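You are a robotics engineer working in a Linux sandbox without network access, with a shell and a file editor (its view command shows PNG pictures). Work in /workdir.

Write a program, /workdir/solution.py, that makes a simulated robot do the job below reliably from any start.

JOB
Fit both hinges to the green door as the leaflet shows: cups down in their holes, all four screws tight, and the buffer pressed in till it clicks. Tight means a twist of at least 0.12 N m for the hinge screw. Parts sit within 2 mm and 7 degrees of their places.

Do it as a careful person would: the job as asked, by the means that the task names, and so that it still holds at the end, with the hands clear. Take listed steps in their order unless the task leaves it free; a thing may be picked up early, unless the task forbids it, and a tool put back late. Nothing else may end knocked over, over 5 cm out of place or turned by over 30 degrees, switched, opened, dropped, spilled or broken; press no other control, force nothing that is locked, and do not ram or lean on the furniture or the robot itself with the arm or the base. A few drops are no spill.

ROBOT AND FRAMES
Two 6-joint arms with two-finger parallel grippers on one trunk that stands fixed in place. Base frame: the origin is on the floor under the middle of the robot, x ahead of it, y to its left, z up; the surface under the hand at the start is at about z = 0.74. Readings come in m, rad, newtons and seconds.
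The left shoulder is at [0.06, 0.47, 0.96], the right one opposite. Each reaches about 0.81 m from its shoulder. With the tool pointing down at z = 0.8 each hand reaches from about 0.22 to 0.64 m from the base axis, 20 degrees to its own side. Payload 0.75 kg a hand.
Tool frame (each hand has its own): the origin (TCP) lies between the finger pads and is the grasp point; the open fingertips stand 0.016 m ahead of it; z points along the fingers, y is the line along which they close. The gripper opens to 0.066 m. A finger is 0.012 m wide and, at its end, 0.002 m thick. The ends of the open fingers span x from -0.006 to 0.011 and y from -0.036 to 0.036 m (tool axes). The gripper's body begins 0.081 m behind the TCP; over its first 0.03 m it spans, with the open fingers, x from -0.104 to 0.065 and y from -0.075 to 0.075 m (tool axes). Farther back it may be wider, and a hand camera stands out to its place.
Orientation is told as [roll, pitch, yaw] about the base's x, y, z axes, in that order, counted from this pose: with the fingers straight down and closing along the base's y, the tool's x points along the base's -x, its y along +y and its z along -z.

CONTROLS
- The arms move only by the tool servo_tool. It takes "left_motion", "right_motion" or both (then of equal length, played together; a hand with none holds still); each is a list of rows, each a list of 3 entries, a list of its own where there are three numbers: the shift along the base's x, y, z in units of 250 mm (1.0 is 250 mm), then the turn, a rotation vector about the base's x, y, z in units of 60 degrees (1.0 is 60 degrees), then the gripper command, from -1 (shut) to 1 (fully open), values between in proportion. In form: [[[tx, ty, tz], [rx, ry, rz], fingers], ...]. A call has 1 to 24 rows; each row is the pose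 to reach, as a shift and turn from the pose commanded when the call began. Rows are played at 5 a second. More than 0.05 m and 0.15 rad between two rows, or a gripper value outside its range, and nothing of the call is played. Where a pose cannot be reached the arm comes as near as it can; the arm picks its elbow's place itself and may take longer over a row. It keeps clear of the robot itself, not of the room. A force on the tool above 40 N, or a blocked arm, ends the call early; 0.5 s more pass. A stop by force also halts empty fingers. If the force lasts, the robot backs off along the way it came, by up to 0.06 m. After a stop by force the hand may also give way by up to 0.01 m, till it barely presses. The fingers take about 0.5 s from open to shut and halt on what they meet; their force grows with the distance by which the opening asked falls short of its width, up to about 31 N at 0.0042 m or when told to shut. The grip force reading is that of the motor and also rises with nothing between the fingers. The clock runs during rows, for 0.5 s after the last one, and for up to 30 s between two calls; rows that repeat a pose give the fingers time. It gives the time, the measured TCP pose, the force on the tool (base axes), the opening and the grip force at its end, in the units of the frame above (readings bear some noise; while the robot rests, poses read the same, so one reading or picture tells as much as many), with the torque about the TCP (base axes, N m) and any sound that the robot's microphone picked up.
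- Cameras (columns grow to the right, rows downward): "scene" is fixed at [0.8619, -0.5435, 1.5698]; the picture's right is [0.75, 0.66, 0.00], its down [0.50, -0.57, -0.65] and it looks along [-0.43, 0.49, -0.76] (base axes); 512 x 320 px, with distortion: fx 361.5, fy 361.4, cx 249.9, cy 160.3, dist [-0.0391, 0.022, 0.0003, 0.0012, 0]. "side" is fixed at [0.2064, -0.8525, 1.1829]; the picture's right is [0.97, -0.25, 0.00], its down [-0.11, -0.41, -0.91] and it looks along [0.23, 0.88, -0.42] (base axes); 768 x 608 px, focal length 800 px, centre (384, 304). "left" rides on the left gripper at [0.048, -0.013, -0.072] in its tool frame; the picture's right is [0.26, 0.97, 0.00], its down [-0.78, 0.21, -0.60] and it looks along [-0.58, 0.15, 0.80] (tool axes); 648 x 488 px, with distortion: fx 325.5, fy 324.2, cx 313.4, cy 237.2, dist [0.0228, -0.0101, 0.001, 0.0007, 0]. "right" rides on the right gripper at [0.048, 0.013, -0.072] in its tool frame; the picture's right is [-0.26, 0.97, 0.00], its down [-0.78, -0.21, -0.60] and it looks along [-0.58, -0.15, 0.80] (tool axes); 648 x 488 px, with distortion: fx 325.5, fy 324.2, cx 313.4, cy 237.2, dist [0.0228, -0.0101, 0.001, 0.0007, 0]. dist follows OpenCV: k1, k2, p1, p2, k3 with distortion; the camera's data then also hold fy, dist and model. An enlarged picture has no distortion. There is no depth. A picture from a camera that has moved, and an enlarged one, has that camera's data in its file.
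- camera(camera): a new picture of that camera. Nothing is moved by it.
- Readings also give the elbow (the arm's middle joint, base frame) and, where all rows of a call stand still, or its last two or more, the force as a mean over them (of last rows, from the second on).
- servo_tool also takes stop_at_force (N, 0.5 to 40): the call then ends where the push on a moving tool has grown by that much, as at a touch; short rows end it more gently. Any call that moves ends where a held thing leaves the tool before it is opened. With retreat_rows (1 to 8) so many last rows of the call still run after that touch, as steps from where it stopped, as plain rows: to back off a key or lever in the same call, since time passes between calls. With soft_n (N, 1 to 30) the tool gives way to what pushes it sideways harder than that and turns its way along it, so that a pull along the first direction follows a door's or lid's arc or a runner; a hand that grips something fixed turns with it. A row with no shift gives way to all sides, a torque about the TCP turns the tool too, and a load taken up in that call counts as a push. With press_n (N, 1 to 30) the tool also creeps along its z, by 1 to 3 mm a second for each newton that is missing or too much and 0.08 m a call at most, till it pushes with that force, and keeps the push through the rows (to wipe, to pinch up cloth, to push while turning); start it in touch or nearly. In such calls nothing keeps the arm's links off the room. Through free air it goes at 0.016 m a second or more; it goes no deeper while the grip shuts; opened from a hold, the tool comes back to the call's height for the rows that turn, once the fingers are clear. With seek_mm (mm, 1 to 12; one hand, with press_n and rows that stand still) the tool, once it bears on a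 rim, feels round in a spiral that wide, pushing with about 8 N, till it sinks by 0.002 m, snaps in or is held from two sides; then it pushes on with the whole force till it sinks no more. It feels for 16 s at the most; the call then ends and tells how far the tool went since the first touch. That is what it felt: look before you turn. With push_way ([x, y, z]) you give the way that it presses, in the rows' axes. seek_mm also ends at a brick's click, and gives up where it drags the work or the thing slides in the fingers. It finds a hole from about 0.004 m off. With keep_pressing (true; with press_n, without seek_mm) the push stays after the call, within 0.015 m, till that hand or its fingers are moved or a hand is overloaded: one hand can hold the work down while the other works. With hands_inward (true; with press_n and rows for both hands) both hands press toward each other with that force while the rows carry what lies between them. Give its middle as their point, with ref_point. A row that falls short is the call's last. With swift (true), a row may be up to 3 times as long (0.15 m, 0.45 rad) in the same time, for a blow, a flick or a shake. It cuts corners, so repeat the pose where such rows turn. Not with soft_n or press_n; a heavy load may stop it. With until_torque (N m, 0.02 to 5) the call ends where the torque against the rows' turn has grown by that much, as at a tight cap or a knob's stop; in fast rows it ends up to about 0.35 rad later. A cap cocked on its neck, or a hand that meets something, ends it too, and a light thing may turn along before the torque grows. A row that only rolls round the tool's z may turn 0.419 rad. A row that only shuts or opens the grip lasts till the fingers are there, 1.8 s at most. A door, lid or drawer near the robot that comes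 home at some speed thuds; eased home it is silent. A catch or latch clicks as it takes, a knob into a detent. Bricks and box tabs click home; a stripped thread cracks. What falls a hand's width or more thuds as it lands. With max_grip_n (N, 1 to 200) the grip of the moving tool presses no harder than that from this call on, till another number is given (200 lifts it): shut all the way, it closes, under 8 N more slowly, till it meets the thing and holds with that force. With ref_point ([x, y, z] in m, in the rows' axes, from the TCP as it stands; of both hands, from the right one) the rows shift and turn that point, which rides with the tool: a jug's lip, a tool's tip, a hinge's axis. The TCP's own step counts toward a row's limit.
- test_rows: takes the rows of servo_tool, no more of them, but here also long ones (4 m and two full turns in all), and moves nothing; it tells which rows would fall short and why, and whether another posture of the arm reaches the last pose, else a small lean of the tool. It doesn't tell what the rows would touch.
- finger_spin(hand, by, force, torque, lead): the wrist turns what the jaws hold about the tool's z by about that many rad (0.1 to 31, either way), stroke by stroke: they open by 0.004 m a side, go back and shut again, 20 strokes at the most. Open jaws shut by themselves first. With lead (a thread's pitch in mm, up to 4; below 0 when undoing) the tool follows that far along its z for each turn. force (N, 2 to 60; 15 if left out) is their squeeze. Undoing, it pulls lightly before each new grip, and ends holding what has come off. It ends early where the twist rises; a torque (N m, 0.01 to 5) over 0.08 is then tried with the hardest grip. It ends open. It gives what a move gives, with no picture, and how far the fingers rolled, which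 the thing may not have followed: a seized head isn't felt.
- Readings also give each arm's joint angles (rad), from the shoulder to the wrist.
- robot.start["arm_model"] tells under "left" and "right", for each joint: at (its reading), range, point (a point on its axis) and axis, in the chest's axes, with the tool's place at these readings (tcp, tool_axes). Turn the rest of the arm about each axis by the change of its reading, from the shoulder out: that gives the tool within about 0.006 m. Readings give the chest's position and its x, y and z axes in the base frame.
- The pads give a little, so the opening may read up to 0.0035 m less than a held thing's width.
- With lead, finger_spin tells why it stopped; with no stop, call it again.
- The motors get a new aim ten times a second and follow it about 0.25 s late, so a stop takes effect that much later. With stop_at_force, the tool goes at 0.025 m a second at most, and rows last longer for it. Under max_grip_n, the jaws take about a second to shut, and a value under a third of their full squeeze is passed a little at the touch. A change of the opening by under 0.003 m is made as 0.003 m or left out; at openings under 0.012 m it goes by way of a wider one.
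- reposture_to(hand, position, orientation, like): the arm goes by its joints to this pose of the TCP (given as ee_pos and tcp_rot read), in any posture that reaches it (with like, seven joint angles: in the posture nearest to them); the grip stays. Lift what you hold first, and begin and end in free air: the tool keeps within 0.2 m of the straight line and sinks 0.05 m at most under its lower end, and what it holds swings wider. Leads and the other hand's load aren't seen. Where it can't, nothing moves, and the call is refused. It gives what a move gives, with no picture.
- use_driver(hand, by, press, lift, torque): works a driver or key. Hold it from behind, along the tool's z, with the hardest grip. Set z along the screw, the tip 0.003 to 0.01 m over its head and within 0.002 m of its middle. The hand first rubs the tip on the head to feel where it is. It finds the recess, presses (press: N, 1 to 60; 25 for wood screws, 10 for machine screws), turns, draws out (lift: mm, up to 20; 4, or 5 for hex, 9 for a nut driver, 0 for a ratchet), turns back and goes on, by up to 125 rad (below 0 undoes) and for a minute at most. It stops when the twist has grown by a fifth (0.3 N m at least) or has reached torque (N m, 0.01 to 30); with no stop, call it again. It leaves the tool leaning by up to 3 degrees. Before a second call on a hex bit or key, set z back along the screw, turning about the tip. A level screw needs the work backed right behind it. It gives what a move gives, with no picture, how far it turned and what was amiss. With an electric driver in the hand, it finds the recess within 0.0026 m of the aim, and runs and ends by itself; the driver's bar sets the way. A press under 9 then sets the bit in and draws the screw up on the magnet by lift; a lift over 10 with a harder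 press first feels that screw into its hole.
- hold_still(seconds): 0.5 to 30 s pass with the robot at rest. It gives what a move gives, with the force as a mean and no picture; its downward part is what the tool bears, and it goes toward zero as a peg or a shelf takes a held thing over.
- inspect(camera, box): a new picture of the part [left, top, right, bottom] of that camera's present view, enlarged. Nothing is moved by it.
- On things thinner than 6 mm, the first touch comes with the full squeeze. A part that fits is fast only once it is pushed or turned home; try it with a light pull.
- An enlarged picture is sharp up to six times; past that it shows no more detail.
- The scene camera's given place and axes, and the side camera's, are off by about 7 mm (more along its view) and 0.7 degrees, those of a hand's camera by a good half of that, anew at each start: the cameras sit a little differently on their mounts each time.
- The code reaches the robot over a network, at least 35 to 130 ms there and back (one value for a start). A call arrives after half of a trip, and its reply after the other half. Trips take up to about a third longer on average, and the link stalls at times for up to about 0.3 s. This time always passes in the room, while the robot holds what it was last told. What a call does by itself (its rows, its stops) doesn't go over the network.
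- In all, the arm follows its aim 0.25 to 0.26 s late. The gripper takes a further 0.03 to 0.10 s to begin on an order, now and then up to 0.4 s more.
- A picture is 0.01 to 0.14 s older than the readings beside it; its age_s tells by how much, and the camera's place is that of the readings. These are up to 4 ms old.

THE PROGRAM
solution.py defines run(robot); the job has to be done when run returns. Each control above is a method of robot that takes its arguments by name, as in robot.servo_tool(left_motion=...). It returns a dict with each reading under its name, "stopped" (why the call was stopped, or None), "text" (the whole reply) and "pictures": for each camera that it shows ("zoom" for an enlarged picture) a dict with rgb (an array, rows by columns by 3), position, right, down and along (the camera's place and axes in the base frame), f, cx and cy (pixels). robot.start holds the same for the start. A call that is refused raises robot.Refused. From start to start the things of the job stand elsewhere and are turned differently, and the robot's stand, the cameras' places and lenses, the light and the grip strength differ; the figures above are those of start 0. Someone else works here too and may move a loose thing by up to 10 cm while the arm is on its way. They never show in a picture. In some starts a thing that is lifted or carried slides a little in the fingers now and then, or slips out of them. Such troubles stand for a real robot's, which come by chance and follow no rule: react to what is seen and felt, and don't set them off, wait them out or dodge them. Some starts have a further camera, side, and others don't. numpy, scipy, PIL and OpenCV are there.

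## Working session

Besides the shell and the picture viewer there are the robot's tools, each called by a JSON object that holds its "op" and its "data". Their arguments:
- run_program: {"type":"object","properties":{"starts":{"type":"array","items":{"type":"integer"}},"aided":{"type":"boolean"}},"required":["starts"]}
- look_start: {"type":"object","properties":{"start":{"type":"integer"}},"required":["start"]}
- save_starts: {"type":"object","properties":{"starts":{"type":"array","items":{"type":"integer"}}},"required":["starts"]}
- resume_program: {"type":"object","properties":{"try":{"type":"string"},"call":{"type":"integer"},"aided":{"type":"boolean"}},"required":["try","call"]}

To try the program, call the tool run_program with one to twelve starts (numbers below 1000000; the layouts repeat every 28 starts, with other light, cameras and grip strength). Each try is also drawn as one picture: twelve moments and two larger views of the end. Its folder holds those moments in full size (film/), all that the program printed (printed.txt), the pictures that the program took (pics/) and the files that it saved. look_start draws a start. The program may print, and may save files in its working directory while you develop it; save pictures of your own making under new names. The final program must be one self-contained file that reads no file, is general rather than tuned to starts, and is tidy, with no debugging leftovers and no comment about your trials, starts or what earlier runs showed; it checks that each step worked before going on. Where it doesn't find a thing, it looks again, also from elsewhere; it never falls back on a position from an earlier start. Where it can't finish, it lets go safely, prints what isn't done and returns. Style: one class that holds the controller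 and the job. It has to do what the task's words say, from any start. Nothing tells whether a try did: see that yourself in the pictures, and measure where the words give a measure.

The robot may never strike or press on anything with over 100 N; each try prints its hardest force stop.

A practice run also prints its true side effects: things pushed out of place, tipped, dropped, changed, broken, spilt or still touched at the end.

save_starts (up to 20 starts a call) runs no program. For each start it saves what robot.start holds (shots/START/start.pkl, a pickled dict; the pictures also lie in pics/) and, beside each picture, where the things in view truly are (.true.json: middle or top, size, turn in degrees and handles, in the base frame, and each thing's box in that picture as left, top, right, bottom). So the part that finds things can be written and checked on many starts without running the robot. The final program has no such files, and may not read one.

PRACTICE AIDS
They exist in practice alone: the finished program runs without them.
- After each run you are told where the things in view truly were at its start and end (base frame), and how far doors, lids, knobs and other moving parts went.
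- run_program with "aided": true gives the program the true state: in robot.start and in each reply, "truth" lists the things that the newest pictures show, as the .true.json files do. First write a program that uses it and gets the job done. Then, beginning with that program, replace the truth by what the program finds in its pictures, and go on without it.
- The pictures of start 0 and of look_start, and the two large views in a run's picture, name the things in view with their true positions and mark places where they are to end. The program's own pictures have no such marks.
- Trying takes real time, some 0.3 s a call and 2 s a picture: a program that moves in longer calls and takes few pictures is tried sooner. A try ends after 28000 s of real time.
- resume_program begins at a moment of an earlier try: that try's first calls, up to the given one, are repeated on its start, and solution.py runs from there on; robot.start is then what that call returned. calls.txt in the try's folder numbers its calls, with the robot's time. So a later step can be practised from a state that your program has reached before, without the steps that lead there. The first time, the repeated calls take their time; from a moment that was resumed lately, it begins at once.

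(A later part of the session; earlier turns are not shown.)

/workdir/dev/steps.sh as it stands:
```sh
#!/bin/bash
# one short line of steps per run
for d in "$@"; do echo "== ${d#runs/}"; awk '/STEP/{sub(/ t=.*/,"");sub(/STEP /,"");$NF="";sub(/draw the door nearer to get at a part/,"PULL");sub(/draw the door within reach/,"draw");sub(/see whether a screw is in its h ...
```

```bash
cd /workdir && cat src/g_job.py
```

```text
    # ---- the door

    def plan_touch(self, place, way=0 * UP, hook=False):
        """The best way for shut fingertips to come down on a place and go on from there; as a hook, they trail."""
        options = [option for option in touches() if not hook or option.tool[:3, 2] @ way < -0.35 * norm(way)]
        tools = np.array([[shift(place + step) @ option.tool for step in (0 * UP, 0.035 * UP, way)] for option in options])
        boxes = self.obstacles(self.door, *(thing for thing in self.things if thing.kind is BUFFER and thing.seat is not None))
        joints, cost = map(np.array, zip(*(self.postures(arm, tools, hand_balls(0), boxes) for arm in self.arms)))
        cost += [option.cost for option in options]
        a, k = np.unravel_index(cost.argmin(), cost.shape)
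        return Record(cost=cost[a, k], arm=self.arms[a], goal=tools[k, 0], point=options[k].point, above=joints[a, k, 1])

    def touch(self, place, way=0 * UP, hook=False):
        """Bring shut fingertips over a place; returns the arm, its pose at the place and the tool's point."""
        plan = self.plan_touch(place, way, hook)
        if not np.isfinite(plan.cost):
            raise RuntimeError("no fingertip reaches the place to be pressed")
        self.travel(plan.arm, plan.above, 0)
        return plan.arm, plan.goal, plan.point

    def in_the_way(self, way):
        """The things on the table that the door would meet if it were shifted so."""
        pose, half = DOOR.boxes[0]
        return [thing for thing in self.things if not self.on_door(carry(thing.pose, thing.kind.middle)) and any(
            box_distance(carry(thing.pose, thing.kind.points[::5]), shift(way * part) @ self.door.pose @ pose, half).min() < 0.008
            for part in (0.5, 1))]

    def choose_push(self, misfit):
        """Where and by how much to push the door first, so that one or two pushes leave the least misfit."""
        pushes = [(push, self.door.pose[:3, :3] @ push.way) for push in PUSHES if not self.part_in(shift(push.at))]
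        pushes = [(push, way) for push, way in pushes
                  if np.isfinite(self.plan_touch(carry(self.door.pose, push.at), 0.02 * way, push.hook).cost)]
        lengths = np.arange(0, 0.086, 0.005)
        plans = [(8 * max(misfit(a * first + b * second), 0) + a + b + 0.01 * (b > 0) + 0.04 * (push.hook or other.hook), push, a * first)
                 for push, first in pushes for other, second in pushes for a in lengths[2:] for b in lengths if b <= a]
        if not plans:
            raise RuntimeError("no fingertip reaches a place to push the door")
        return min(sorted(plans, key=lambda plan: plan[0])[:60], key=lambda plan: plan[0] + sum(
            0.004 if thing.kind in (SCREW, BUFFER) else 0.04 for thing in self.in_the_way(plan[2])))[1:]

    def slide_door(self, misfit):
        """Push the door, in a hole or at an edge, to where some misfit of its shift is gone."""
        self.prepare(self.door)
        push, way = self.choose_push(misfit)
        for thing in self.in_the_way(way):
            if thing.kind in (HINGE, SCREW, BUFFER):
                self.clear_away(thing)
        start, place = self.door.pose[:3, 3].copy(), carry(self.door.pose, push.at)
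        stroke = way * (1 + (0.004 if push.hook else 0.012) / norm(way))
        arm, goal, point = self.touch(place, stroke, push.hook)
        self.line(arm, shift(0, 0, 0.018) @ goal)
        self.settle(arm, shift(0, 0, 0.018) @ goal, point, tries=2)
        if push.hook and self.fit_door(self.picture(arm, place, 0.09), place):
            goal = shift(carry(self.door.pose, push.at) - place) @ goal
        self.door.lost = True
        if self.dab(arm, goal, point, gain=0)[2] < 0.005 or push.hook:
            self.plough(arm, goal, point, stroke, 8 * push.hook)
            self.move_door(shift(way) @ self.door.pose)
        self.rise(arm, 0.04)
        self.find_door()
        self.drawn += self.door.pose[:3, 3] - start
        if norm(self.door.pose[:3, 3] - start) < 0.3 * norm(way):
            raise RuntimeError("the door does not slide")

    def clear_away(self, thing):
        """Take a small part off the table and lay it on the door."""
        for _ in range(6):
            self.prepare(thing)
            self.take(thing, np.array([[grip.cost for grip in thing.kind.grips]] * 2))
            if self.holder(thing):
                return self.set_aside(self.holder(thing))
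        raise RuntimeError(f"a {thing.kind.name} stays in the door's way")

    def draw_door_near(self):
        self.slide_door(lambda way: overreach(shift(way) @ self.door.pose))

    def stranded(self):
        """The parts that lie ungripped on the far side of the door or behind it, while the door can still come nearer."""
        return [thing for thing in self.things if thing.stranded and self.drawn[0] > 0.015 - OVERHANG
                for x, y, _ in [carry(inv(self.door.pose), thing.pose[:3, 3])] if x > 0.05 and abs(y) < 0.25]

    def draw_door_off(self):
        stranded, wanted = self.stranded(), min(0.045, self.drawn[0] + OVERHANG)
        self.slide_door(lambda way: wanted + way[0])
        for thing in stranded:
            thing.stranded = False

    def push_door_back(self):
        self.slide_door(lambda way: norm(self.drawn + way) - 0.025)

    # ---- hinges

    def seated(self, hinge, cup, chance=0):
        """Look at a hinge from above; returns whether its cup is down in the hole, and notes how far it is turned."""
        place = carry(self.door.pose, cup[:3, 3])
        arm = self.look_from_above(place + 0.01 * UP, (20, 10, 30, 40, 50), chance=chance, but=hinge)
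        picture = self.picture(arm, place + 0.015 * UP, 0.13)
        fit = track(picture, HINGE, self.door.pose @ cup, [0.03, 0.03, 0.06, 0.003, 0.003, 0.003], (5, 4, 3, 2, 1, 0.6),
                    others=[(DOOR, self.door.pose @ shift(0, 0, -0.002))])
        hinge.seat = None
        self.door.lost = not self.fit_door(picture, place, 1.0, [(HINGE, fit.pose), (RIM, fit.pose)])
        error = untwist(inv(self.door.pose @ cup) @ fit.pose)
        hinge.score, hinge.error = fit.score, error
        hinge.lost = fit.score < HINGE.least or norm(error[:2]) > 0.04 or norm(error[3:5]) > 0.006 or abs(error[5]) > 0.003
        if hinge.lost or self.door.lost:
            return False
        self.move_door(shift(*(fit.pose - self.door.pose @ cup)[:2, 3], 0) @ self.door.pose)
        hinge.seat = cup @ rz(error[2])
        hinge.pose = self.door.pose @ hinge.seat
        return True

    def hinge_fits(self, cup):
        """Whether a hinge is in a hole, with a screw in it or else still square enough to take one."""
        hinge = self.part_in(cup)
        return hinge and (abs(heading(hinge.seat)) < 3 * DEG or any(self.screws_in(cup)))

    def screws_in(self, cup):
        return [self.part_in(shift(cup[:3, 3] + eye)) for eye in EYES]

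    def fit_hinge(self, cup):
        """Put a hinge's cup down into its hole, the arm toward the door's edge."""
        hinge = self.part_in(cup) or self.next_part(HINGE, cup)
        arm, pose = self.bring(hinge, lambda: [self.door.pose @ cup], HINGE.lift)
        self.sight_door(arm, pose[:3, 3], CUP_RADIUS)
        if not self.feel_for_cup(arm, cup):
            self.rise(arm, HINGE.lift)
            self.set_aside(arm)
            raise RuntimeError("the cup does not find its hole")
        self.let_go(arm)
        if not self.seated(hinge, cup) or abs(heading(hinge.seat)) > 1.6 * DEG:
            hinge.seat = None
            raise RuntimeError("the hinge does not sit right")

    def feel_for_cup(self, arm, cup):
        """Dab the held hinge at a hole and press it down once it sinks in; returns whether it did."""
        first, aligned, top = arm.grip.hold, None, 0

        def goal(aside):
            return shift(aside) @ self.door.pose @ cup @ inv(arm.grip.hold), carry(arm.grip.hold, -CUP_DEPTH * UP)

        self.line(arm, goal(HINGE.lift * UP)[0])
        for aside in search(0.0025, 0.005):
            self.check_hold(arm)
            if angle_between(first, arm.grip.hold) > 20 * DEG or not arm.grip.fine:
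                break
            if aligned is None or angle_between(aligned, arm.grip.hold) > 4 * DEG:
                self.line(arm, goal((CUP_DEPTH + 0.01) * UP)[0])
                self.settle(arm, *goal((CUP_DEPTH + 0.005) * UP))
                aligned = arm.grip.hold
            tool, point = goal(aside + CUP_DEPTH * UP)
            if self.dab(arm, tool, point, deep=0.007)[2] < top - 0.0008:      # the cup's chamfer may have caught
                self.press_on(arm, 0.008)
            miss = offset(tool, self.tool(arm), point)[:3]
            top = max(top, miss[2])
            if miss[2] < -0.005:
                self.push(arm, *goal((aside + miss) * LEVEL), 8)
                return True
        return False

    # ---- screws and buffer

    def close_up(self, arm, hole):
        """A picture of a hole and of all the flange that lies on it."""
        cup = min((cup[:3, 3] for cup in CUPS + [BUFFER_HOLE]), key=lambda middle: norm(middle - hole[:3, 3]))
        return self.picture(arm, carry(self.door.pose, 0.3 * hole[:3, 3] + 0.7 * cup) + 0.008 * UP, 0.075)

    def tip_over(self, arm, hole, level=None):
        """Where the held thing's tip is from a hole, by one picture of both; None if the tip is not seen.

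        A slanting view cannot tell near from high, so either the door's level is given or the tip rests on the door.
        """
        picture = self.close_up(arm, hole)
        seen = self.check_hold(arm, picture)
        tip, sight = (picture.tool @ arm.grip.hold)[:3, 3], (self.door.pose @ hole - picture.pose)[:3, 3]
        level = np.clip(tip[2], TABLE + BOARD - 0.004, TABLE + BOARD + 0.004) if level is None else level
        self.move_door(shift(sight * (level - self.door.pose[2, 3]) / sight[2]) @ self.door.pose)
        place = carry(self.door.pose, hole[:3, 3])
        if arm.held.kind is BUFFER:                       # close by, it hides its hole
            found = self.fit_hole(picture, [(BUFFER, picture.tool @ arm.grip.hold)]) or norm(tip - place) < 0.012
        else:
            found = any(self.fit_door(picture, place, loose, level=level) for loose in (0.5, 2.0))
        self.door.lost = not found
        return tip - carry(self.door.pose, hole[:3, 3]) if seen else None

    def eye_over(self, hole):
        """Where the hinge's eye is from the pilot hole under it; zero for a hole without one."""
        eyes = [carry(thing.pose, eye) - carry(self.door.pose, hole[:3, 3])
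                for thing in self.things if thing.kind is HINGE and thing.seat is not None for eye in EYES]
        return next((eye * LEVEL for eye in eyes if norm(eye) < 0.015), 0 * UP)

    def stand(self, kind, hole):
        """Stand a screw or the buffer upright in the mouth of its hole."""
        thing = self.next_part(kind, hole)
        if not (thing.lost or self.holder(thing)) and norm((thing.pose - self.door.pose @ hole)[:2, 3]) < 0.012:
            thing.seat = hole                             # it was found so near that it may stand there after all
            self.look_again(thing)
            if thing.seat is not None:
                return
        arm, pose = self.bring(thing, lambda: rolled(self.door.pose @ hole), kind.lift)
        seat = inv(self.door.pose) @ pose
        self.sight_door(arm, pose[:3, 3], 0.012)
        try:
            entered = self.feel_for_mouth(arm, hole, seat)
        finally:
            if not arm.held:
                thing.seat = hole
        if not entered:
            self.rise(arm, kind.lift)
            self.set_aside(arm)
            raise RuntimeError(f"the {kind.name} does not find its hole")
        self.let_go(arm)
        thing.seat = hole
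        thing.lost = not self.stands(arm, thing)

    def feel_for_mouth(self, arm, hole, seat):
        """Dab the held thing's tip at a hole; returns whether it is seen to have entered."""
        def goal(aside):
            return shift(aside) @ self.door.pose @ seat @ inv(arm.grip.hold), arm.grip.hold[:3, 3]

        kind, bare = arm.held.kind, -0.019 * np.sign(hole[0, 3]) * self.door.pose[:3, 0]
        self.line(arm, goal(bare + 0.012 * UP)[0])
        self.settle(arm, *goal(bare + 0.006 * UP), tries=2)
        self.dab(arm, *goal(bare), deep=0.003)
        self.tip_over(arm, hole)
        level, aligned, caught, unseen_tips = self.door.pose[2, 3], None, UP, 0
        for aside in search(0.001, 0.002):
            pivoted = 0 if aligned is None else angle_between(aligned, arm.grip.hold)
            if aligned is None or 5 * DEG < pivoted < 20 * DEG:
                self.settle(arm, *goal(0.005 * UP), tries=2)
                self.tip_over(arm, hole, level)
                aligned = arm.grip.hold
            if self.door.lost:
                raise RuntimeError("the hole is not where it was")
            eye = self.eye_over(hole)
            if pivoted > 20 * DEG or unseen_tips > 2 or not arm.grip.fine or norm(eye) > 0.0026:
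                break
            self.dab(arm, *goal(0.6 * eye + aside), deep=kind.sink)
            for pressed in (False, True):
                tip, eye = self.tip_over(arm, hole, level), self.eye_over(hole)
                if tip is None or self.door.lost or tip[2] < kind.mouth[0]:
                    unseen_tips += 1
                    break
                inside = tip[2] < kind.mouth[1]
                leeway = 0.003 if norm(tip - caught) < 0.0007 else 0.0013 + 2.5 * max(-tip[2], 0)
                if inside and norm(eye) < 0.0022 and norm(tip[:2]) < leeway:
                    return True
                caught = tip if inside else UP            # a tip that the next dab leaves in the same place is held there
                if inside or pressed or not arm.grip.fine or norm((tip - eye)[:2]) > 0.0013:
                    break
                self.press_on(arm, tip[2] + kind.sink)
        return False

    def stands(self, arm, thing):
        """See whether a screw or the buffer is upright in its hole, and take note of its pose."""
        kind, place = thing.kind, (self.door.pose @ thing.seat)[:3, 3]
        picture = self.close_up(arm, thing.seat)
        self.fit_door(picture, place)
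        mouth = self.door.pose @ thing.seat
        others = [(DOOR, self.door.pose)] + [(other.kind, other.pose) for other in self.things if other.kind is HINGE]
        sunk = thing.pushed or kind is BUFFER
        guesses = [mouth @ shift(0, 0, depth) for depth in ((0, -0.004, -0.008, -0.011) if sunk else (0,))]
        if kind is BUFFER:                                # it hides its hole, so it is the door's best mark there
            guesses = sweep(picture, shaded(kind), guesses[2:3], 0.008) + guesses
        for guess in guesses:
            fit = track(picture, shaded(kind), guess, [0.08, 0.08, 0.001, 0.0008, 0.0008, 0.002 if sunk else 0.0007], (2.5, 1.5, 1, 0.6), guess, others)
            thing.score, thing.error = fit.score, untwist(inv(mouth) @ fit.pose)
            aside = (fit.pose - mouth)[:3, 3] * LEVEL
            if fit.score > kind.least and fit.pose[2, 2] > 0.96 and norm(aside) < (0.008 if kind is BUFFER else 0.0025):
                self.move_door(shift(aside) @ self.door.pose)
                thing.pose, thing.lost = fit.pose, False
                return True
        return False

    def look_again(self, thing):
        """Find out whether a part is still in its hole, and how it sits there."""
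        self.prepare(self.door)
        hole = shift(thing.seat[:3, 3])
        for chance in (0, 2):
            if chance:
                self.find_door()
            if thing.kind is HINGE:
                if self.seated(thing, hole, chance):
                    return
            else:
                place = (self.door.pose @ hole)[:3, 3] + 0.008 * UP
                if self.stands(self.look_from_above(place, (50, 40, 60), chance=chance, but=thing), thing):
                    return
        thing.seat = None

    def aim_bit(self, arm, screw):
        """See the driver's bit and the screw's head in one picture."""
        picture = self.picture(arm, carry(screw.pose, RECESS), 0.06)
        driver = picture.tool @ arm.grip.hold
        fit = track(picture, BIT, driver, [0.006, 0.008, 0.005, 0.0005, 0.0003, 0.0005], (2, 1.3, 0.8, 0.5),
                    picture.tool @ shift(arm.grip.point))
        self.driver.score = fit.score
        if fit.score > 0.4:
            arm.grip.hold = inv(picture.tool) @ fit.pose
        fit = max((track(picture, SCREW, pose, [0.04, 0.04, 0.001, 0.003, 0.003, 0.0003], (2.5, 1.5, 1, 0.6),
                         shift(carry(pose, RECESS)), [(DRIVER, picture.tool @ arm.grip.hold)])
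                   for pose in [screw.pose] + sweep(picture, SCREW, [screw.pose], 0.012)), key=lambda fit: fit.score)
        screw.score = fit.score
        if fit.score < 0.4:
            return False
        self.move_door(shift(*(fit.pose - screw.pose)[:2, 3], 0) @ self.door.pose)
        screw.pose = fit.pose
        return True

    def drive(self, hole):
        """Run a standing screw in with the electric driver until it is tight."""
        screw = self.part_in(hole)
        arm, pose = self.bring(self.driver, lambda: rolled(shift(carry(screw.pose, RECESS) - 0.006 * UP)), DRAW)

        def goal(height):
            return shift(carry(screw.pose, RECESS) + height * UP) @ rz(heading(pose)) @ inv(arm.grip.hold), arm.grip.hold[:3, 3]

        self.line(arm, goal(0.025)[0])
        for height in (0.018, 0.009):
            self.settle(arm, *goal(height), tries=2)
            if not self.aim_bit(arm, screw) and height > 0.01:     # the driver itself may hide the head
                self.rise(arm, DRAW - height)
                self.sight_door(arm, screw.pose[:3, 3], 0.012)
                if not self.stands(arm, screw):
                    screw.lost = True
                    raise RuntimeError("the screw is not seen under the bit")
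                self.line(arm, goal(DRAW)[0])
                self.line(arm, goal(0.02)[0])
        for _ in range(4):
            miss = self.dab(arm, *goal(0), deep=0.003)
            if miss[2] < 0.0013 and norm(miss[:2]) < 0.002:
                break
        screw.pushed = True
        bottom, still = (self.door.pose @ hole)[2, 3] + TIGHT + RECESS[2], 0
        self.heard.discard("click")
        for force in np.minimum(np.arange(14, 70, 4), 30):
            still = (still + 1) * (self.bear_down(arm, *goal(0), force) < 0.0004)
            if "click" in self.heard or force == 30 and still >= 3:
                break
        left = carry(self.tool(arm), arm.grip.hold[:3, 3])[2] - bottom
        screw.pose = self.door.pose @ hole @ shift(0, 0, TIGHT + max(left, 0))
        screw.fast = "click" in self.heard and left < 0.002
        screw.lost = not screw.fast
        self.bear_down(arm, *goal(0), 0)
        self.free_bit(arm)
        if not screw.fast:
            raise RuntimeError("the screw has not gone down")

    def free_bit(self, arm):
        """Draw the bit out of a screw's head; it is turned a little to and fro, lest the last twist hold it there."""
        here, point = self.tool(arm), arm.grip.hold[:3, 3]
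        tip = carry(here, point)
        for tried, angle in enumerate((1.5, 3, 0, 4.5, -1.5, 6, -3)):
            self.push(arm, shift(tip) @ rz(angle * DEG) @ shift(-tip) @ here, point, -20 - 2 * tried)
            if carry(self.tool(arm), point)[2] > tip[2] + 0.007:
                return self.rise(arm, DRAW - 0.01)
        raise RuntimeError("the bit sticks in the screw")

    def press_buffer(self):
        """Press the standing buffer home with the shut fingertips."""
        buffer = self.part_in(BUFFER_HOLE)
        self.prepare(buffer)
        arm, goal, point = self.touch(carry(buffer.pose, BUFFER_TOP))
        self.settle(arm, shift(0, 0, 0.006) @ goal, point)
        self.dab(arm, goal, point, deep=0.002)
        with suppress(RuntimeError):                      # the hardest push may end in a stop by force
            for force in range(12, 73, 5):
                if "snap" not in self.heard:
                    self.bear_down(arm, goal, point, force)
        buffer.left = carry(self.tool(arm), point)[2] - self.door.pose[2, 3] - HOME - BUFFER_TOP[2]
        self.bear_down(arm, goal, point, 0)
        self.rise(arm, 0.03)
        buffer.fast = "snap" in self.heard
        buffer.lost = not buffer.fast
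        if not buffer.fast:
            raise RuntimeError("the buffer has not clicked in")

    # ---- the driver's block

    def stow_driver(self):
        """Put the driver back into its block."""
        arm, pose = self.bring(self.driver, lambda: rolled(self.block.pose, both_ways(0, 6, 12, 18)), DRAW)
        mouth, seat = carry(self.block.pose, MOUTH), inv(self.block.pose) @ pose
        picture = self.picture(arm, mouth, 0.12)
        fit = track(picture, BLOCK_ALONE, self.block.pose, [1e-4, 1e-4, 0.03, 0.004, 0.004, 0.0006], (8, 5, 3, 1.5, 0.8),
                    shift(mouth), [(DRIVER, picture.tool @ arm.grip.hold)])
        self.block.score = fit.score
        if fit.count > 15:
            self.block.pose = fit.pose
        goal, point = self.block.pose @ seat @ inv(arm.grip.hold), arm.grip.hold[:3, 3]
        self.settle(arm, shift(MOUTH + 0.007 * UP) @ goal, point, tries=2)
        for aside in search(0.003, 0.006):
            miss = self.dab(arm, shift(aside + MOUTH) @ goal, point, deep=0.008)
            if miss[2] < -0.005:
                break
        else:
            self.rise(arm, 0.02)
            raise RuntimeError("the bit does not find the hole in the block")
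        with suppress(RuntimeError):                      # where the shaft binds, it slides down once it is let go
            self.line(arm, shift(aside + 0.004 * UP) @ goal, 0.008)
            self.push(arm, shift(aside) @ goal, point, 4)
        if arm.held:
            self.let_go(arm)
        self.driver.pose = shift(self.block.pose[:3, 3]) @ rz(heading(pose))
        self.look_at(arm, self.driver)
        if not self.stowed():
            raise RuntimeError("the driver does not stand in its block")

    def stowed(self):
        return self.in_block(self.driver) and not (self.driver.lost or self.holder(self.driver))

    # ---- the whole job

    def next_part(self, kind, seat):
        """The loose part of a kind that is to go to a seat: the one in hand, or else the nearest easy one."""
        place = (self.door.pose @ seat)[:3, 3]
        return min((thing for thing in self.things if thing.kind is kind and thing.seat is None),
                   key=lambda thing: norm(thing.pose[:3, 3] - place) + 0.1 * thing.misses - 9 * bool(self.holder(thing)))

    def part_in(self, seat):
        return next((thing for thing in self.things if thing.seat is not None and norm((thing.seat - seat)[:2, 3]) < 0.005), None)

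    def pending(self):
        """What is still to be done, in order: each a description, a method and its arguments."""
        if not self.surveyed:
            return [("find the parts and the tools", self.survey)]
        looks = [("find the door", self.find_door)] * self.door.lost
        looks += [(f"see whether a {thing.kind.name} is in its hole", self.look_again, thing)
                  for thing in self.things if thing.lost and thing.seat is not None]
        work = [(f"fit hinge {i + 1}", self.fit_hinge, cup) for i, cup in enumerate(CUPS) if not self.hinge_fits(cup)]
        screws = [self.part_in(pilot) for pilot in PILOTS]
        steps = [(f"set screw {i + 1}", self.stand, SCREW, PILOTS[i]) for i in (2, 0, 3, 1) if not screws[i]]
        steps += [(f"tighten screw {i + 1}", self.drive, PILOTS[i]) for i in range(4) if screws[i] and not screws[i].fast]
        work += sorted(steps, key=lambda step: self.failures[step[0]] >= TRIES / 2)
        if work and overreach(self.door.pose) > (0.025 if self.part_in(CUPS[0]) else 0.011):
            work.insert(0, ("draw the door within reach", self.draw_door_near))
        if work and self.stranded():
            work.insert(0, ("draw the door nearer to get at a part", self.draw_door_off))
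        if not self.stowed():
            work.append(("put the driver back", self.stow_driver))
        if norm(self.drawn) > 0.04:
            work.append(("shift the door back", self.push_door_back))
        buffer = self.part_in(BUFFER_HOLE)
        if not buffer:
            work.append(("set the buffer", self.stand, BUFFER, BUFFER_HOLE))
        if not (buffer and buffer.fast):
            work.append(("press the buffer in", self.press_buffer))
        return looks + work

    def attempt(self, method, *arguments):
        """Try a step and return whether it worked; if not, say why and get the hands clear."""
        try:
            method(*arguments)
            return True
        except RuntimeError as trouble:
            self.report(trouble)
            for arm in self.arms:
                if not arm.parked:
                    with suppress(RuntimeError):
                        self.rise(arm, DRAW if arm.held is self.driver else 0.03)
            return False

    def report(self, trouble):
        print(trouble)

    def run(self):
        failures, chores = self.failures, (self.stow_driver, self.draw_door_off, self.push_door_back)
        for _ in range(STEPS):
            steps = [step for step in self.pending() if failures[step[0]] < TRIES or step[1] not in chores]
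            if not steps or failures[steps[0][0]] == TRIES:
                break
            failures[steps[0][0]] += not self.attempt(*steps[0][1:])
        if self.surveyed and not self.stowed():
            self.attempt(self.stow_driver)
        for arm in self.arms:
            if arm.held:
                self.attempt(self.set_aside, arm)
            self.attempt(self.park, arm)
        for description, *_ in self.pending():
            print("not done:", description)


def run(robot):
    Fitter(robot).run()
```

```bash
cd /workdir && ls runs | tail -14 && for s in 165 103 150; do echo == $s; dev/steps.sh runs/061_start$s | cut -c1-1500; done; cat dev/hx.py
```

```text
059_start75
059_start84
059_start97
060_start102
060_start122
060_start157
060_start72
060_start90
061_start103
061_start131
061_start135
061_start140
061_start150
061_start165
== 165
== 061_start165
0 survey|78 draw|105 draw|135 fit hinge 1|150 !hinge left the fingers|151 fit hinge 1|213 fit hinge 2|269 set 3|342 set 1|397 set 4|456 set 2|489 tighten 1|533 !screw has not gone down|534 see|546 tighten 1|575 tighten 2|594 tighten 3|613 tighten 4|633 !right arm was stopped: stopped in row 7|634 put the driver back|648 shift the door back|676 shift the door back|705 shift the door back|734 shift the door back|754 shift the door back|779 shift the door back|806 shift the door back|831 shift the door back|853 shift the door back|874 shift the door back|896 shift the door back|919 shift the door back|946 shift the door back|970 shift the door back|998 shift the door back|1028 shift the door back|1054 shift the door back|1078 set the buffer|1154 !buffer does not find its hole|1155 set the buffer|1243 !buffer does not find its hole|1244 set the buffer|1334 !buffer does not find its hole| if s.n>getattr(s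,'limit',1 SystemError: call limit END ['set the buffer', 'press 
== 103
== 061_start103
0 survey|79 draw|106 fit hinge 1|164 fit hinge 2|216 set 3|271 set 1|325 set 4|377 set 2|408 tighten 1|444 tighten 2|461 tighten 3|503 tighten 4|521 !screw has not gone down|522 see|538 set 4|649 !screw does not come into a grip that se|650 set 4|758 !screw does not come into a grip that se|759 set 4|867 !screw does not come into a grip that se|868 set 4|976 !screw does not come into a grip that se|977 set 4|1085 !screw does not come into a grip that s|1086 set 4|1194 !screw does not come into a grip that s|1195 set 4|1303 !screw does not come into a grip that s| if s.n>getattr(s,'limit',1 SystemError: call limit END ['set screw 4', 'put the d
== 150
== 061_start150
0 survey|78 fit hinge 1| 78 !nogrip hinge|79 fit hinge 1|143 fit hinge 2|148 !nogrip hinge|149 fit hinge 2|151 !nogrip hinge|152 PULL|182 fit hinge 2|187 !nogrip hinge|188 PULL|272 fit hinge 2|276 !nogrip hinge|277 fit hinge 2|279 !nogrip hinge|280 fit hinge 2|282 !nogrip hinge|283 fit hinge 2|285 !nogrip hinge|286 fit hinge 2|288 !nogrip hinge|289 fit hinge 2|291 !nogrip hinge|292 fit hinge 2|294 !nogrip hinge|295 fit hinge 2|297 !nogrip hinge|298 fit hinge 2|300 !nogrip hinge|301|303| END ['fit hinge 2', 'set screw
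import pickle,time,json,glob,traceback,os
from sol import *
import sol
np.set_printoptions(linewidth=200,suppress=True,precision=2)
def sheet(ims,name='a',cols=4,w=384):
    ims=[cv2.resize(np.ascontiguousarray(i if i.ndim==3 else np.dstack([i]*3)),(w,int(round(w*ims[0].shape[0]/ims[0].shape[1]))),interpolation=cv2.INTER_AREA) for i in ims]
    while len(ims)%cols: ims.append(ims[0]*0)
    cv2.imwrite('/workdir/tmp/'+name+'.png',np.vstack([np.hstack(ims[i:i+cols]) for i in range(0,len(ims),cols)])[...,::-1])
def log(*a):
    with open('log.txt','a') as f: print(*a,file=f)
def save(n,o): pickle.dump(o,open(n+'.pkl','wb'))
def load(n): return pickle.load(open(n,'rb'))
def start_no(): return int(os.getcwd().split('start')[-1])
def truths(s):
    th={}
    for f in glob.glob(f'/workdir/shots/{s%28}/pics/*.true.json'):
        for t in json.load(open(f))['things']: th[(t['name'],tuple(t['centre']))]=t
    return list(th.values())
def offline(V):
    F=Fitter.__new__(Fitter); F.things=[]; F.table=F.door=F.unseen=None; F.rng=np.random.default_rng(0)
    F.arms=[Record(name=n,side=s,bias=np.zeros(6),mount=np.eye(4),views=v,held=None,opening=OPEN,trim=np.zeros(6),sense=0) for (n,s),v in zip(SIDES.items(),V)]; return F
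def draw(p,kind,T,im=None,col=(255,0,0)):
    im=p.rgb.copy() if im is None else im
    for u in edges(p,kind,T)[1]:
        if abs(u).max()<3000: cv2.circle(im,tuple(u.round().astype(int).tolist()),1,col,-1)
    return im
def true_pose(t):
    c=np.array(t['centre']); n=t['name']
    if n=='concealed hinge': K,A=HINGE,rz((t['yaw']+90)*DEG)@ry(t['tilt']*DEG)
    elif n=='hinge screw': K,A=SCREW,rz(t['yaw']*DEG)@ry(t['tilt']*DEG)
    elif n=='door buffer': K,A=BUFFER,rz(t['yaw']*DEG)@ry(t['tilt']*DEG)
    elif n=='electric cross screwdriver': return DRIVER,shift(c-[0,0,.153])@rz((t['yaw']+90)*DEG)
    elif n=='hinge block': return HINGE_BLOCK,shift(c[:2],TABLE)@rz((t['yaw']+90)*DEG)
    elif n=='screw block': return SCREW_BLOCK,shift(c[:2],TABLE)@rz((t['yaw']+90)*DEG)
    elif n=='wall unit door': return DOOR,shift(c[:2],TABLE+BOARD)@rz((t['yaw']+90)*DEG)
    else: return None,None
    return K,shift(c-carry(A,K.middle))@A
class Dev(Fitter):
    """harness: remembers truths and pictures"""
    def __init__(s,robot):
        s.th={}; s.dabs=[]; s.pics=[]; s.n=0; super().__init__(robot); s.t0=time.time()
    def call(s,c,**a):
        r=super().call(c,**a); s.n+=1; s.why=(r.get('stopped'),r.get('left_width'),r.get('right_width'))
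        if c=='inspect' and 'truth' in r: s.now=r['truth']
        return r
    def picture(s,arm,point=None,size=None):
        p=super().picture(arm,point,size); s.pics.append(p); p.truth=getattr(s,'now',[]); p.point=point; p.arm=arm.name; p.n=s.n; return p
    def err(s,thing,truth=None):
        c=[(norm(carry(T,K.middle)-carry(thing.pose,K.middle)),T,t) for t in (truth or s.pics[-1].truth) for K,T in [true_pose(t)] if K is thing.kind]
        if not c: return 'no truth'
        d,T,t=min(c,key=lambda c:c[0]); K=thing.kind
        ang=np.arccos(np.clip(T[:3,2]@thing.pose[:3,2],-1,1))/DEG
        return '%s d=%s axis %.1f yaw %.1f (tilt %s)'%(K.name,((carry(thing.pose,K.middle)-carry(T,K.middle))*1e3).round(1),ang,((heading(thing.pose)-heading(T))/DEG+180)%360-180,t['tilt'])
    def dump(s,name='state'):
        for a in s.arms: a.views=[]
        save(name,Record(arms=s.arms,things=s.things,door=s.door,driver=s.driver,block=s.block,n=s.n,dabs=s.dabs,drawn=s.drawn,table=s.table))
def relink(S):
    K={k.name:k for k in (DOOR,HINGE,SCREW,BUFFER,DRIVER,TOOL_BLOCK,HINGE_BLOCK,SCREW_BLOCK,LEAFLET)}
    for t in S.things+[S.door]: t.kind=K[t.kind.name]; t.tried=[]; t.lost=getattr(t,'lost',False); t.fast=getattr(t,'fast',False); t.stranded=False
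    return S
import functools
def traced(cls,*names):
    for n in names:
        def mk(f,n):
            def g(s,*a,**k):
                r=f(s,*a,**k); getattr(s,'on_'+n)(r,*a,**k); return r
            return g
        setattr(cls,n,mk(getattr(cls,n),n))
def mm(v): return (np.asarray(v)*1e3).round(1)
class Trace(Dev):
    verbose=True
    def lg(s,*a): log('%3d'%s.n,*a)
    def tag(s,*items):
        s.pics[-1].over=getattr(s.pics[-1],'over',[])+[(k.name,T) for k,T in items if T is not None]
    def on_examine(s,r,arm,thing,point,*a):
        s.tag((thing.kind,thing.pose))
        if not r or s.unseen is None and len(s.things)>11: s.lg('examine',thing.kind.name,mm(point).round(),r,'%.2f'%thing.score)
    def refine(s,p,thing):
        T=thing.pose; r=super().refine(p,thing); s.tag((thing.kind,thing.pose)); m=thing.kind.middle
        s.lg('refine',thing.kind.name,r,'%.2f'%thing.score,'moved %.0f axis %.0f spin %.0f'%(1e3*norm(carry(T,m)-carry(thing.pose,m)),angle_between(T,thing.pose)/DEG,heading(inv(T)@thing.pose)/DEG),'pic',len(s.pics)-1); return r
    def on_check_hold(s,r,arm,*a):
        s.tag((arm.held.kind,s.pics[-1].tool@arm.grip.hold)); x=untwist(shift(-arm.grip.point)@arm.grip.hold@arm.grip.tool@shift(arm.grip.point))
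        s.lg('hold',r,'%.2f'%arm.held.score,'w %.1f'%(s.width(arm)*1e3),(x[:3]/DEG).round(1),mm(x[3:]),'' if arm.grip.fine else 'ROUGH','pic',len(s.pics)-1)
    def on_fit_door(s,r,*a,**k): s.tag((DOOR,s.door.pose)); s.lg('door',r,'%.2f'%s.door.score,mm(s.door.pose[:2,3]),'%.2f'%(heading(s.door.pose)/DEG)+s.__dict__.pop('turn',''),'pic',len(s.pics)-1)
    def on_fit_hole(s,r,*a): s.on_fit_door(r)
    def on_choose_grip(s,r,thing,fg): arm,g,T,q=r; s.lg('grip',thing.kind.name,arm.name,'fine' if g.fine else 'rough','z',g.tool[:3,2].round(2),'x',g.tool[:3,0].round(1),'q',q.round(1))
    def on_dab(s,r,arm,goal,point,way=None,deep=0,**k):
        s.dabs.append((arm.name,goal,np.array(point),way,deep,k.get('gain',.6),r,arm.trim.copy(),s.joints(arm),arm.held and arm.held.kind.name,s.n))
        if s.verbose: s.lg('   dab',mm(r),'deep',deep,s.readings.get('sounds') or '')
    def on_fingers(s,r,arm,opening,*a):
        if opening==0 and not arm.held: s.lg('   shut w %.1f'%(s.width(arm)*1e3))
    def on_servo(s,r,arm,*a,**k):
        if not r: s.lg('SHORT',[l for l in s.readings['text'].split('\n') if 'reach' in l],s.joints(arm).round(2))
    def on_take_aim(s,r,arm,*a): s.lg('take_aim',arm.jolted)
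    def on_find_driver(s,r,*a):
        s.tag((DRIVER,s.driver.pose),(BLOCK_ALONE,s.block.pose)); s.lg('driver %.2f block %.2f'%(s.driver.score,s.block.score),s.err(s.driver),'block turn %.1f'%((heading(s.block.pose)-heading(s.driver.pose))/DEG),'pic',len(s.pics)-1)
    def on_spot_driver(s,r,*a): s.lg('spot',mm(r[:2,3]))
    def on_survey(s,r): s.lg('survey',[s.err(t,truths(start_no())) for t in s.things+[s.door] if t.kind.flat or t.kind is HINGE])
    def on_set_down(s,r,arm,*a): s.lg('set down')
    def tr(s,name,near):
        c=[t for t in s.pics[-1].truth if t['name']==name]
        return min(((t['centre'],t['tilt']) for t in c),key=lambda t:norm(np.array(t[0])-near),default=None)
    def on_tip_over(s,r,arm,hole,*a): s.lg('tip',None if r is None else mm(r),s.tr('hinge screw' if arm.held.kind is SCREW else 'door buffer',s.tool(arm)[:3,3]))
    def on_stands(s,r,arm,t,*a): s.tag((t.kind,t.pose)); s.lg('stands',r,'%.2f'%t.score,(t.error[:2]/DEG).round(1),mm(t.error[3:]),s.tr('hinge screw' if t.kind is SCREW else 'door buffer',t.pose[:3,3]),'pic',len(s.pics)-1)
    def on_aim_bit(s,r,arm,t):
        T=s.pics[-1].tool@arm.grip.hold; s.tag((BIT,T),(SCREW,t.pose)); s.lg('aim',r,'bit %.2f screw %.2f'%(s.driver.score,t.score),mm(T[:3,3]-carry(t.pose,RECESS)),'pic',len(s.pics)-1)
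    def on_bear_down(s,r,arm,goal,point,force,*a):
        if s.verbose: s.lg('   bear',force,'sank %.1f'%(r*1e3),mm(offset(goal,s.tool(arm),point)[:3]),'F',s.readings[arm.name+'_wrist_force'],s.readings[arm.name+'_ft_torque'][2],*[l for l in s.readings['text'].split('\n') if 'heard' in l.lower()])
    def on_push(s,r,arm,goal,point,force,*a,**k):
        if force<0: s.lg('   pull',force,mm(offset(goal,s.tool(arm),point)),'F',s.readings[arm.name+'_wrist_force'],s.readings[arm.name+'_ft_torque'])
        if getattr(s,'pl',None): s.lg('   plough',mm(offset(s.pl[0],s.tool(arm),point)[:3]),'lead',mm((goal-s.pl[0])[:3,3]),'F',s.readings[arm.name+'_wrist_force'])
    def plough(s,arm,goal,point,way,force):
        s.lg('plough',arm.name,mm(carry(goal,point)),mm(way),goal[:3,2].round(2)); s.pl=(goal,)
        try: super().plough(arm,goal,point,way,force)
        finally: s.pl=None
    def on_press_on(s,r,arm,d): s.lg('   press_on %.1f'%(d*1e3))
    def on_feel_level(s,r,arm,*a): s.lg('   level',mm(arm.bias))
    def on_shove(s,r,arm,goal): s.lg('   shove',mm(offset(goal,s.tool(arm))))
    def on_fit_flange(s,r,p,h,*a): s.tag((HINGE,h.pose)); s.turn=' hinge %.1f %s'%(heading(h.seat)/DEG,[t['yaw']+90 for t in p.truth if t['name']=='wall unit door' or t['name']=='concealed hinge' and norm(t['centre']-h.pose[:3,3])<.06])
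    def on_seated(s,r,h,cup,*a): s.tag((HINGE,h.pose)); e=getattr(h,'error',np.zeros(6)); s.lg('seated',r,'%.2f'%h.score,(e[:3]/DEG).round(1),mm(e[3:]),[ (t['centre'],t['yaw'],t['tilt']) for t in s.pics[-1].truth if t['name'] in ('concealed hinge','wall unit door')])
    def report(s,e): s.lg('FAIL',e,'|',s.why if 'left the' in str(e) else '')
    def follow(s,arm,path):
        st=Record(path=np.array(path),q0=s.joints(arm),side=arm.side,balls=s.balls(arm),boxes=s.obstacles(),n=s.n)
        try: return super().follow(arm,path)
        except RuntimeError as e:
            st.q1=s.joints(arm); st.text=s.readings['text']; save('stop%d'%s.n,st); raise
    def attempt(s,m,*a):
        if s.n>getattr(s,'limit',1300): sol.TRIES=0; raise SystemError('call limit')
        s.lg('STEP',next((p[0] for p in s.pending() if p[1]==m),''),m.__name__,'t=%.0f real=%.0f'%(s.readings['t'],time.time()-s.t0))
        r=super().attempt(m,*a); s.flush(); return r
    def flush(s):
        for i,p in enumerate(s.pics):
            if p is not None and not getattr(p,'stored',0):
                p.stored=1; q=Record(**{**vars(p),'cache':{}}); q.rgb=cv2.imencode('.jpg',p.rgb,[1,95])[1]; save('p%03d'%i,q)
            if p is not None and i<len(s.pics)-2: s.pics[i]=None
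    def restore(s,path):
        S=relink(load(path)); lens=[a.lens for a in s.arms]
        s.arms,s.things,s.door,s.driver,s.block,s.n=S.arms,S.things,S.door,S.driver,S.block,S.n; s.drawn=getattr(S,'drawn',s.drawn)
    def __init__(s,robot):
        if 'left' not in robot.start.get('pictures',{}): robot.start.setdefault('pictures',{}).update(left=None,right=None)
        super().__init__(robot)
    def check(s,name):
        pics,s.pics=s.pics,[]; s.dump(name); s.pics=pics; s.lg('CHECKPOINT',name)
traced(Trace,'fit_hole','press_on','push','shove','fit_flange','find_driver','spot_driver','survey','fingers','servo','take_aim','examine','check_hold','fit_door','choose_grip','dab','set_down','seated','tip_over','stands','aim_bit','bear_down')
def pic(run,i):
    p=load(glob.glob(f'/workdir/runs/{run}*')[0]+'/p%03d.pkl'%i); p.rgb=cv2.imdecode(p.rgb,1); return p
def show(run,idx,cols=4,w=480):
    K={k.name:k for k in (DOOR,HINGE,SCREW,BUFFER,DRIVER,BIT,TOOL_BLOCK,BLOCK_ALONE)}; ims=[]
    for i in idx:
        r,i=i if isinstance(i,tuple) else (run,i)
        p=pic(r,i); im=p.rgb.copy()
        for (n,T),c in zip(getattr(p,'over',[])[::-1],((255,0,0),(0,0,255),(0,255,255))): draw(p,K[n],T,im,c)
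        cv2.putText(im,str(i),(5,30),0,1,(255,255,0),2); ims.append(im)
    sheet(ims,cols=cols,w=w)
def revive(run,name='state'):
    S=relink(load(glob.glob(f'/workdir/runs/{run}*')[0]+f'/{name}.pkl'))
    F=offline([[],[]]); F.arms,F.things,F.door,F.driver,F.block,F.unseen=S.arms,S.things,S.door,S.driver,S.block,None
    F.joints=lambda arm:PARKED; return F
```

```bash
cd /workdir && cat src/d_motion.py
```

```text
# ----------------------------------------------------------------------------------- the job

class Fitter:
    """Drives the two arms and does the job.  A step that fails raises RuntimeError."""

    def __init__(self, robot):
        self.robot, self.readings = robot, dict(robot.start)
        self.rng = np.random.default_rng(0)
        self.table = self.door = self.driver = self.block = self.unseen = None
        self.things, self.drawn = [], np.zeros(3)
        self.surveyed, self.heard, self.failures = False, set(), Counter()
        self.arms = [Record(name=name, side=side, bias=np.zeros(6), mount=np.eye(4), trim=np.zeros(6), sense=0,
                            opening=OPEN, held=None, grip=None, stroke=None, parked=False, jolted=False, views=[], tint=None,
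                            lens=robot.start["pictures"][name]) for name, side in SIDES.items()]
        for arm in self.arms:
            arm.command = forward(arm.side, self.motor_aim(arm, self.joints(arm)))

    # ---- readings

    def call(self, control, **arguments):
        try:
            reply = getattr(self.robot, control)(**arguments)
        except self.robot.Refused as refusal:
            raise RuntimeError(f"{control} was refused: {refusal}") from refusal
        self.readings.update(reply)
        self.heard |= {sound for sound in ("click", "snap") if sound in reply["text"].partition("heard:")[2]}
        return reply

    def read_pose(self, arm):
        pose = shift(self.readings[arm.name + "_ee_pos"])
        pose[:3, :3] = Rotation.from_euler("xyz", self.readings[arm.name + "_tcp_rot"]).as_matrix()
        return pose @ DOWN

    def joints(self, arm):
        """True joint angles; the pose reading refines the coarser angle readings."""
        joints = np.delete(self.readings[arm.name + "_joint angles"], 2)
        weights = np.repeat([1e4, 2e3], 3)
        jac = jacobian(arm.side, joints) * weights[:, None]
        error = offset(forward(arm.side, joints), self.read_pose(arm)) * weights
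        return joints + np.linalg.solve(jac.T @ jac + np.eye(6) / 0.002 ** 2, jac.T @ error) + arm.bias

    def tool(self, arm):
        return forward(arm.side, self.joints(arm))

    def width(self, arm):
        return self.readings[arm.name + "_width"]

    # ---- moving

    def weight(self, arm, joints):
        return gravity(arm.side, joints, arm.held.kind.mass if arm.held else 0)

    def friction(self, arm, joints):
        """By how much each joint stays behind its aim."""
        return MM * (np.array([5, 2, 2.5, 3, 3, 4]) + [0, 1.6, 1.6, 0, 0, 0] * abs(self.weight(arm, joints)))

    def motor_aim(self, arm, joints):
        """What to ask of the soft joints so that they come to rest at these true angles."""
        return joints - arm.bias - GIVE * self.weight(arm, joints) + arm.trim

    def last_aim(self, arm):
        return nearest(arm.side, arm.command, self.joints(arm) - arm.bias)

    def play(self, arm, aims):
        """Send motor aims, one a row, with rows put in where a step would be too long; returns whether all ran."""
        last, poses = self.last_aim(arm), []
        for aim in aims:
            step = offset(forward(arm.side, last), forward(arm.side, aim))
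            count = int(max(norm(step[:3]) / 0.04, norm(step[3:]) / 0.12)) + 1
            poses.extend(forward(arm.side, np.linspace(last, aim, count + 1)[1:]))
            last = aim
        return all(self.servo(arm, poses[first:first + 24]) for first in range(0, len(poses), 24))

    def servo(self, arm, poses):
        """Command some poses and watch over the load; returns whether the arm could take them all."""
        steps = [offset(arm.command, pose) for pose in poses]
        rows = [[(s[:3] / 0.25).tolist(), (s[3:] / (60 * DEG)).tolist(), 2 * arm.opening / OPEN - 1] for s in steps]
        reply = self.call("servo_tool", **{arm.name + "_motion": rows})
        stopped, short = reply["stopped"], "out of reach" in reply["text"]
        arm.command, arm.jolted = poses[-1], arm.jolted or short or bool(stopped)
        if stopped:
            arm.command = self.read_pose(arm)
        elif short:
            arm.command = forward(arm.side, self.motor_aim(arm, self.joints(arm)))
        if arm.held and (self.width(arm) < 0.4 * arm.grip.width or "left the tool" in (stopped or "")):
            thing, arm.held = arm.held, None
            pose = self.tool(arm) @ arm.grip.hold
            thing.pose, thing.lost = shift(0, 0, -self.gap(thing.kind, pose)) @ pose, True
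            raise RuntimeError(f"the {thing.kind.name} left the fingers")
        if stopped:
            raise RuntimeError(f"the {arm.name} arm was stopped: {stopped}")
        return not short

    def fingers(self, arm, opening, rows=4):
        if opening != arm.opening:
            arm.opening = opening
            self.servo(arm, [arm.command] * rows)

    def follow(self, arm, path):
        arm.parked = False
        return self.play(arm, [self.motor_aim(arm, joints) for joints in [*path, path[-1]]])

    def line(self, arm, goal, step=0.015):
        """Move the tool in a straight line."""
        path, start = [self.joints(arm)], self.tool(arm)
        way = offset(start, goal)
        count = int(max(norm(way[:3]) / step, norm(way[3:]) / 0.06)) + 1
        for part in np.arange(1, count + 1) / count:
            pose = shift(start[:3, 3] + way[:3] * part) @ turn(way[3:] * part) @ shift(-start[:3, 3]) @ start
            path.append(nearest(arm.side, pose, path[-1]))
        if abs(np.diff(path, axis=0)).max() > 0.5 or path[-1][2] < ELBOW_SET + 0.1 or not self.follow(arm, path[1:]):
            raise RuntimeError(f"a straight move is out of the {arm.name} arm's reach")

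    def obstacles(self, *but):
        things = [thing for thing in [self.door, self.unseen, *self.things] if thing
                  and not any(thing is other for other in (*but, *(arm.held for arm in self.arms)))]
        return [(thing.pose @ pose, half) for thing in things for pose, half in thing.kind.boxes]

    def balls(self, arm):
        if not arm.held:
            return hand_balls(arm.opening)
        load = carry(arm.grip.hold, arm.held.kind.hull)
        return np.vstack([hand_balls(arm.grip.width), np.c_[load, np.zeros(len(load))]])

    def travel(self, arm, goal, opening=OPEN):
        """Go to a posture by a free path, with the other arm out of the way; empty fingers end so far open."""
        for other in self.arms:
            if other is not arm and goal is not PARKED:
                self.park(other)
        if not arm.held and opening < arm.opening:
            self.fingers(arm, opening)
        balls, boxes, arm.trim, arm.sense = self.balls(arm), self.obstacles(), np.zeros(6), 0

        def room(joints):
            return clearance(arm.side, joints, balls, boxes)

        for _ in range(4):
            corners = route(self.joints(arm), goal, room, self.rng)
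            if corners is None:
                raise RuntimeError(f"the {arm.name} arm finds no free way")
            self.follow(arm, paced(arm.side, corners, balls, room))
            arrived = abs(self.joints(arm) - goal).max() < 0.15
            if arm.jolted:
                self.take_aim(arm, goal if arrived else self.joints(arm))
            if arrived:
                return self.fingers(arm, arm.opening if arm.held else opening)
        raise RuntimeError(f"the {arm.name} arm does not reach its posture")

    def take_aim(self, arm, joints):
        """Command the posture that the arm has outright, so that its commanded pose is known again."""
        aim = self.motor_aim(arm, joints)
        pose = forward(arm.side, aim)
        with suppress(RuntimeError):
            reply = self.call("reposture_to", hand=arm.name, position=pose[:3, 3].tolist(), like=np.insert(aim, 2, 0).tolist(),
                              orientation=Rotation.from_matrix((pose @ DOWN)[:3, :3]).as_euler("xyz").tolist())
            arm.jolted = bool(reply["stopped"])
            arm.command = self.read_pose(arm) if arm.jolted else pose

    def park(self, arm):
        if not arm.parked:
            self.travel(arm, PARKED)
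            arm.parked = True

    def dab(self, arm, goal, point, way=-UP, deep=0.0, gain=0.6):
        """Draw straight back a little and come at a pose afresh, then aim deeper if told to.

        Every joint arrives from the same side each time, so that its friction repeats, and
        the arm's trim learns from the miss.  Returns by how much the tool's point missed.
        """
        joints = nearest(arm.side, goal, self.joints(arm))
        weights = np.repeat([1, 0.05], 3)
        jac = jacobian(arm.side, joints, point) * weights[:, None]
        cure = np.linalg.solve(jac.T @ jac + 0.012 ** 2 * np.eye(6), jac.T) * weights
        ahead = cure[:, :3] @ way
        arm.sense = np.where(ahead + 0.2 * arm.sense > -0.15, 1, -1)
        lag = arm.sense * self.friction(arm, joints)
        aim = self.motor_aim(arm, joints) + lag
        clear = self.last_aim(arm) - 0.008 * ahead - 2 * lag * (abs(ahead) > 0.15)
        back = aim - 0.005 * ahead - 2 * lag - 0.003 * arm.sense
        depths = np.r_[-0.004, -0.002, np.linspace(0, deep, 1 + int(np.ceil(deep / 0.003)))]
        self.play(arm, [clear, clear, back, back] + [aim + ahead * depth for depth in depths])
        arm.stroke = aim + ahead * deep, ahead
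        error = offset(self.tool(arm), goal, point)
        miss = -error[:3]
        if deep:
            error[:3] -= way * (error[:3] @ way)
        arm.trim = arm.trim + gain * cure @ error
        return miss

    def press_on(self, arm, depth):
        """Go on from the end of the last dab, every joint in the sense that it had."""
        aim, ahead = arm.stroke
        self.play(arm, [aim + ahead * depth * part for part in (0.5, 1, 1)])

    def settle(self, arm, goal, point, way=-UP, tries=3):
        """Learn the arm's trim for a pose in free air; returns whether the arm gets there."""
        for gain in (1, 0.7, 0.5, 0.4)[:tries]:
            miss = norm(self.dab(arm, goal, point, way, gain=gain))
            if miss < 0.8 * MM:
                break
        return miss < 5 * MM

    def arrive(self, arm, goal, point, way, deep):
        """Dab at a pose until the point lands close to it; returns False if something is in the way."""
        blocked = 0
        for tried in range(6):
            miss = self.dab(arm, goal, point, way, deep)
            blocked = (blocked + 1) * (miss @ way < -4.5 * MM)
            if blocked > 1 or not blocked and norm(miss - (deep > 0) * way * (miss @ way)) < (1.2 + tried / 4) * MM:
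                break
        return not blocked

    def push(self, arm, goal, point, force, rows=3):
        """Hold a pose while the joints' give presses the point down with about this force."""
        joints = nearest(arm.side, goal, self.joints(arm))
        aim = self.motor_aim(arm, joints) - GIVE * jacobian(arm.side, joints, point)[2] * force
        last = self.last_aim(arm)
        self.play(arm, [*np.linspace(last, aim, int(abs(aim - last).max() / 0.015) + 2)[1:]] + [aim] * rows)

    def bear_down(self, arm, goal, point, force, rows=3):
        """Push straight down in line with a pose, from the height that the point has; returns how far it sank."""
        before = carry(self.tool(arm), point)[2]
        self.push(arm, shift(0, 0, before - carry(goal, point)[2]) @ goal, point, force, rows)
        return before - carry(self.tool(arm), point)[2]

    def shove(self, arm, goal):
        """Move the tool to a pose that is a few mm away, without drawing back first."""
        joints = self.joints(arm)
        step = nearest(arm.side, goal, joints) - joints
        aim = self.motor_aim(arm, joints + step)
        self.play(arm, [aim] + [aim + np.clip(step / 0.002, -1, 1) * self.friction(arm, joints)] * 3)

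    def plough(self, arm, goal, point, way, force):
        """Move the tool's point along a way, pressing down and aiming ever farther ahead while it is held back."""
        along, lead = way / norm(way), 0 * UP
        self.push(arm, goal, point, force, rows=1)
        for _ in range(int(norm(way) / 0.008) + 12):
            rest = way - offset(goal, self.tool(arm), point)[:3]
            if rest @ along < 0.002:
                break
            lead = lead + along * min(rest @ along, 0.008) + np.clip((rest - along * (rest @ along)) / 2, -0.003, 0.003)
            lead[2] = max(lead[2], -0.008)
            self.push(arm, shift(lead) @ goal, point, force, rows=1)
        self.push(arm, shift(-0.004 * along) @ self.tool(arm), point, 0)

    def rise(self, arm, height):
        self.line(arm, shift(0, 0, height) @ self.tool(arm))

    def postures(self, arm, tools, balls, boxes, room=(0.003, 0.014)):
        """Best posture and its cost for each run of tool poses (last axis but two) in a stack."""
        joints, cost = inverse(arm.side, tools)
        cost = cost.mean(-1) / 2 + cost[..., 0] / 2
        cost[abs(joints - joints[..., :1, :]).max((-1, -2)) > 0.7] = np.inf
        usable = np.isfinite(cost)
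        if usable.any():
            space = np.hstack([clearance(arm.side, part, balls, boxes).min(-1)
                               for part in np.array_split(joints[usable], usable.sum() // 500 + 1)])
            cost[usable] += shortfall(space, room[1], room[0])
        cost += 0.06 * abs(joints[..., 0, :] - self.joints(arm)).sum(-1) + 0.08 * abs(joints[..., 0, 3])
        return np.where((cost[0] <= cost[1])[..., None, None], *joints), cost.min(0)
```

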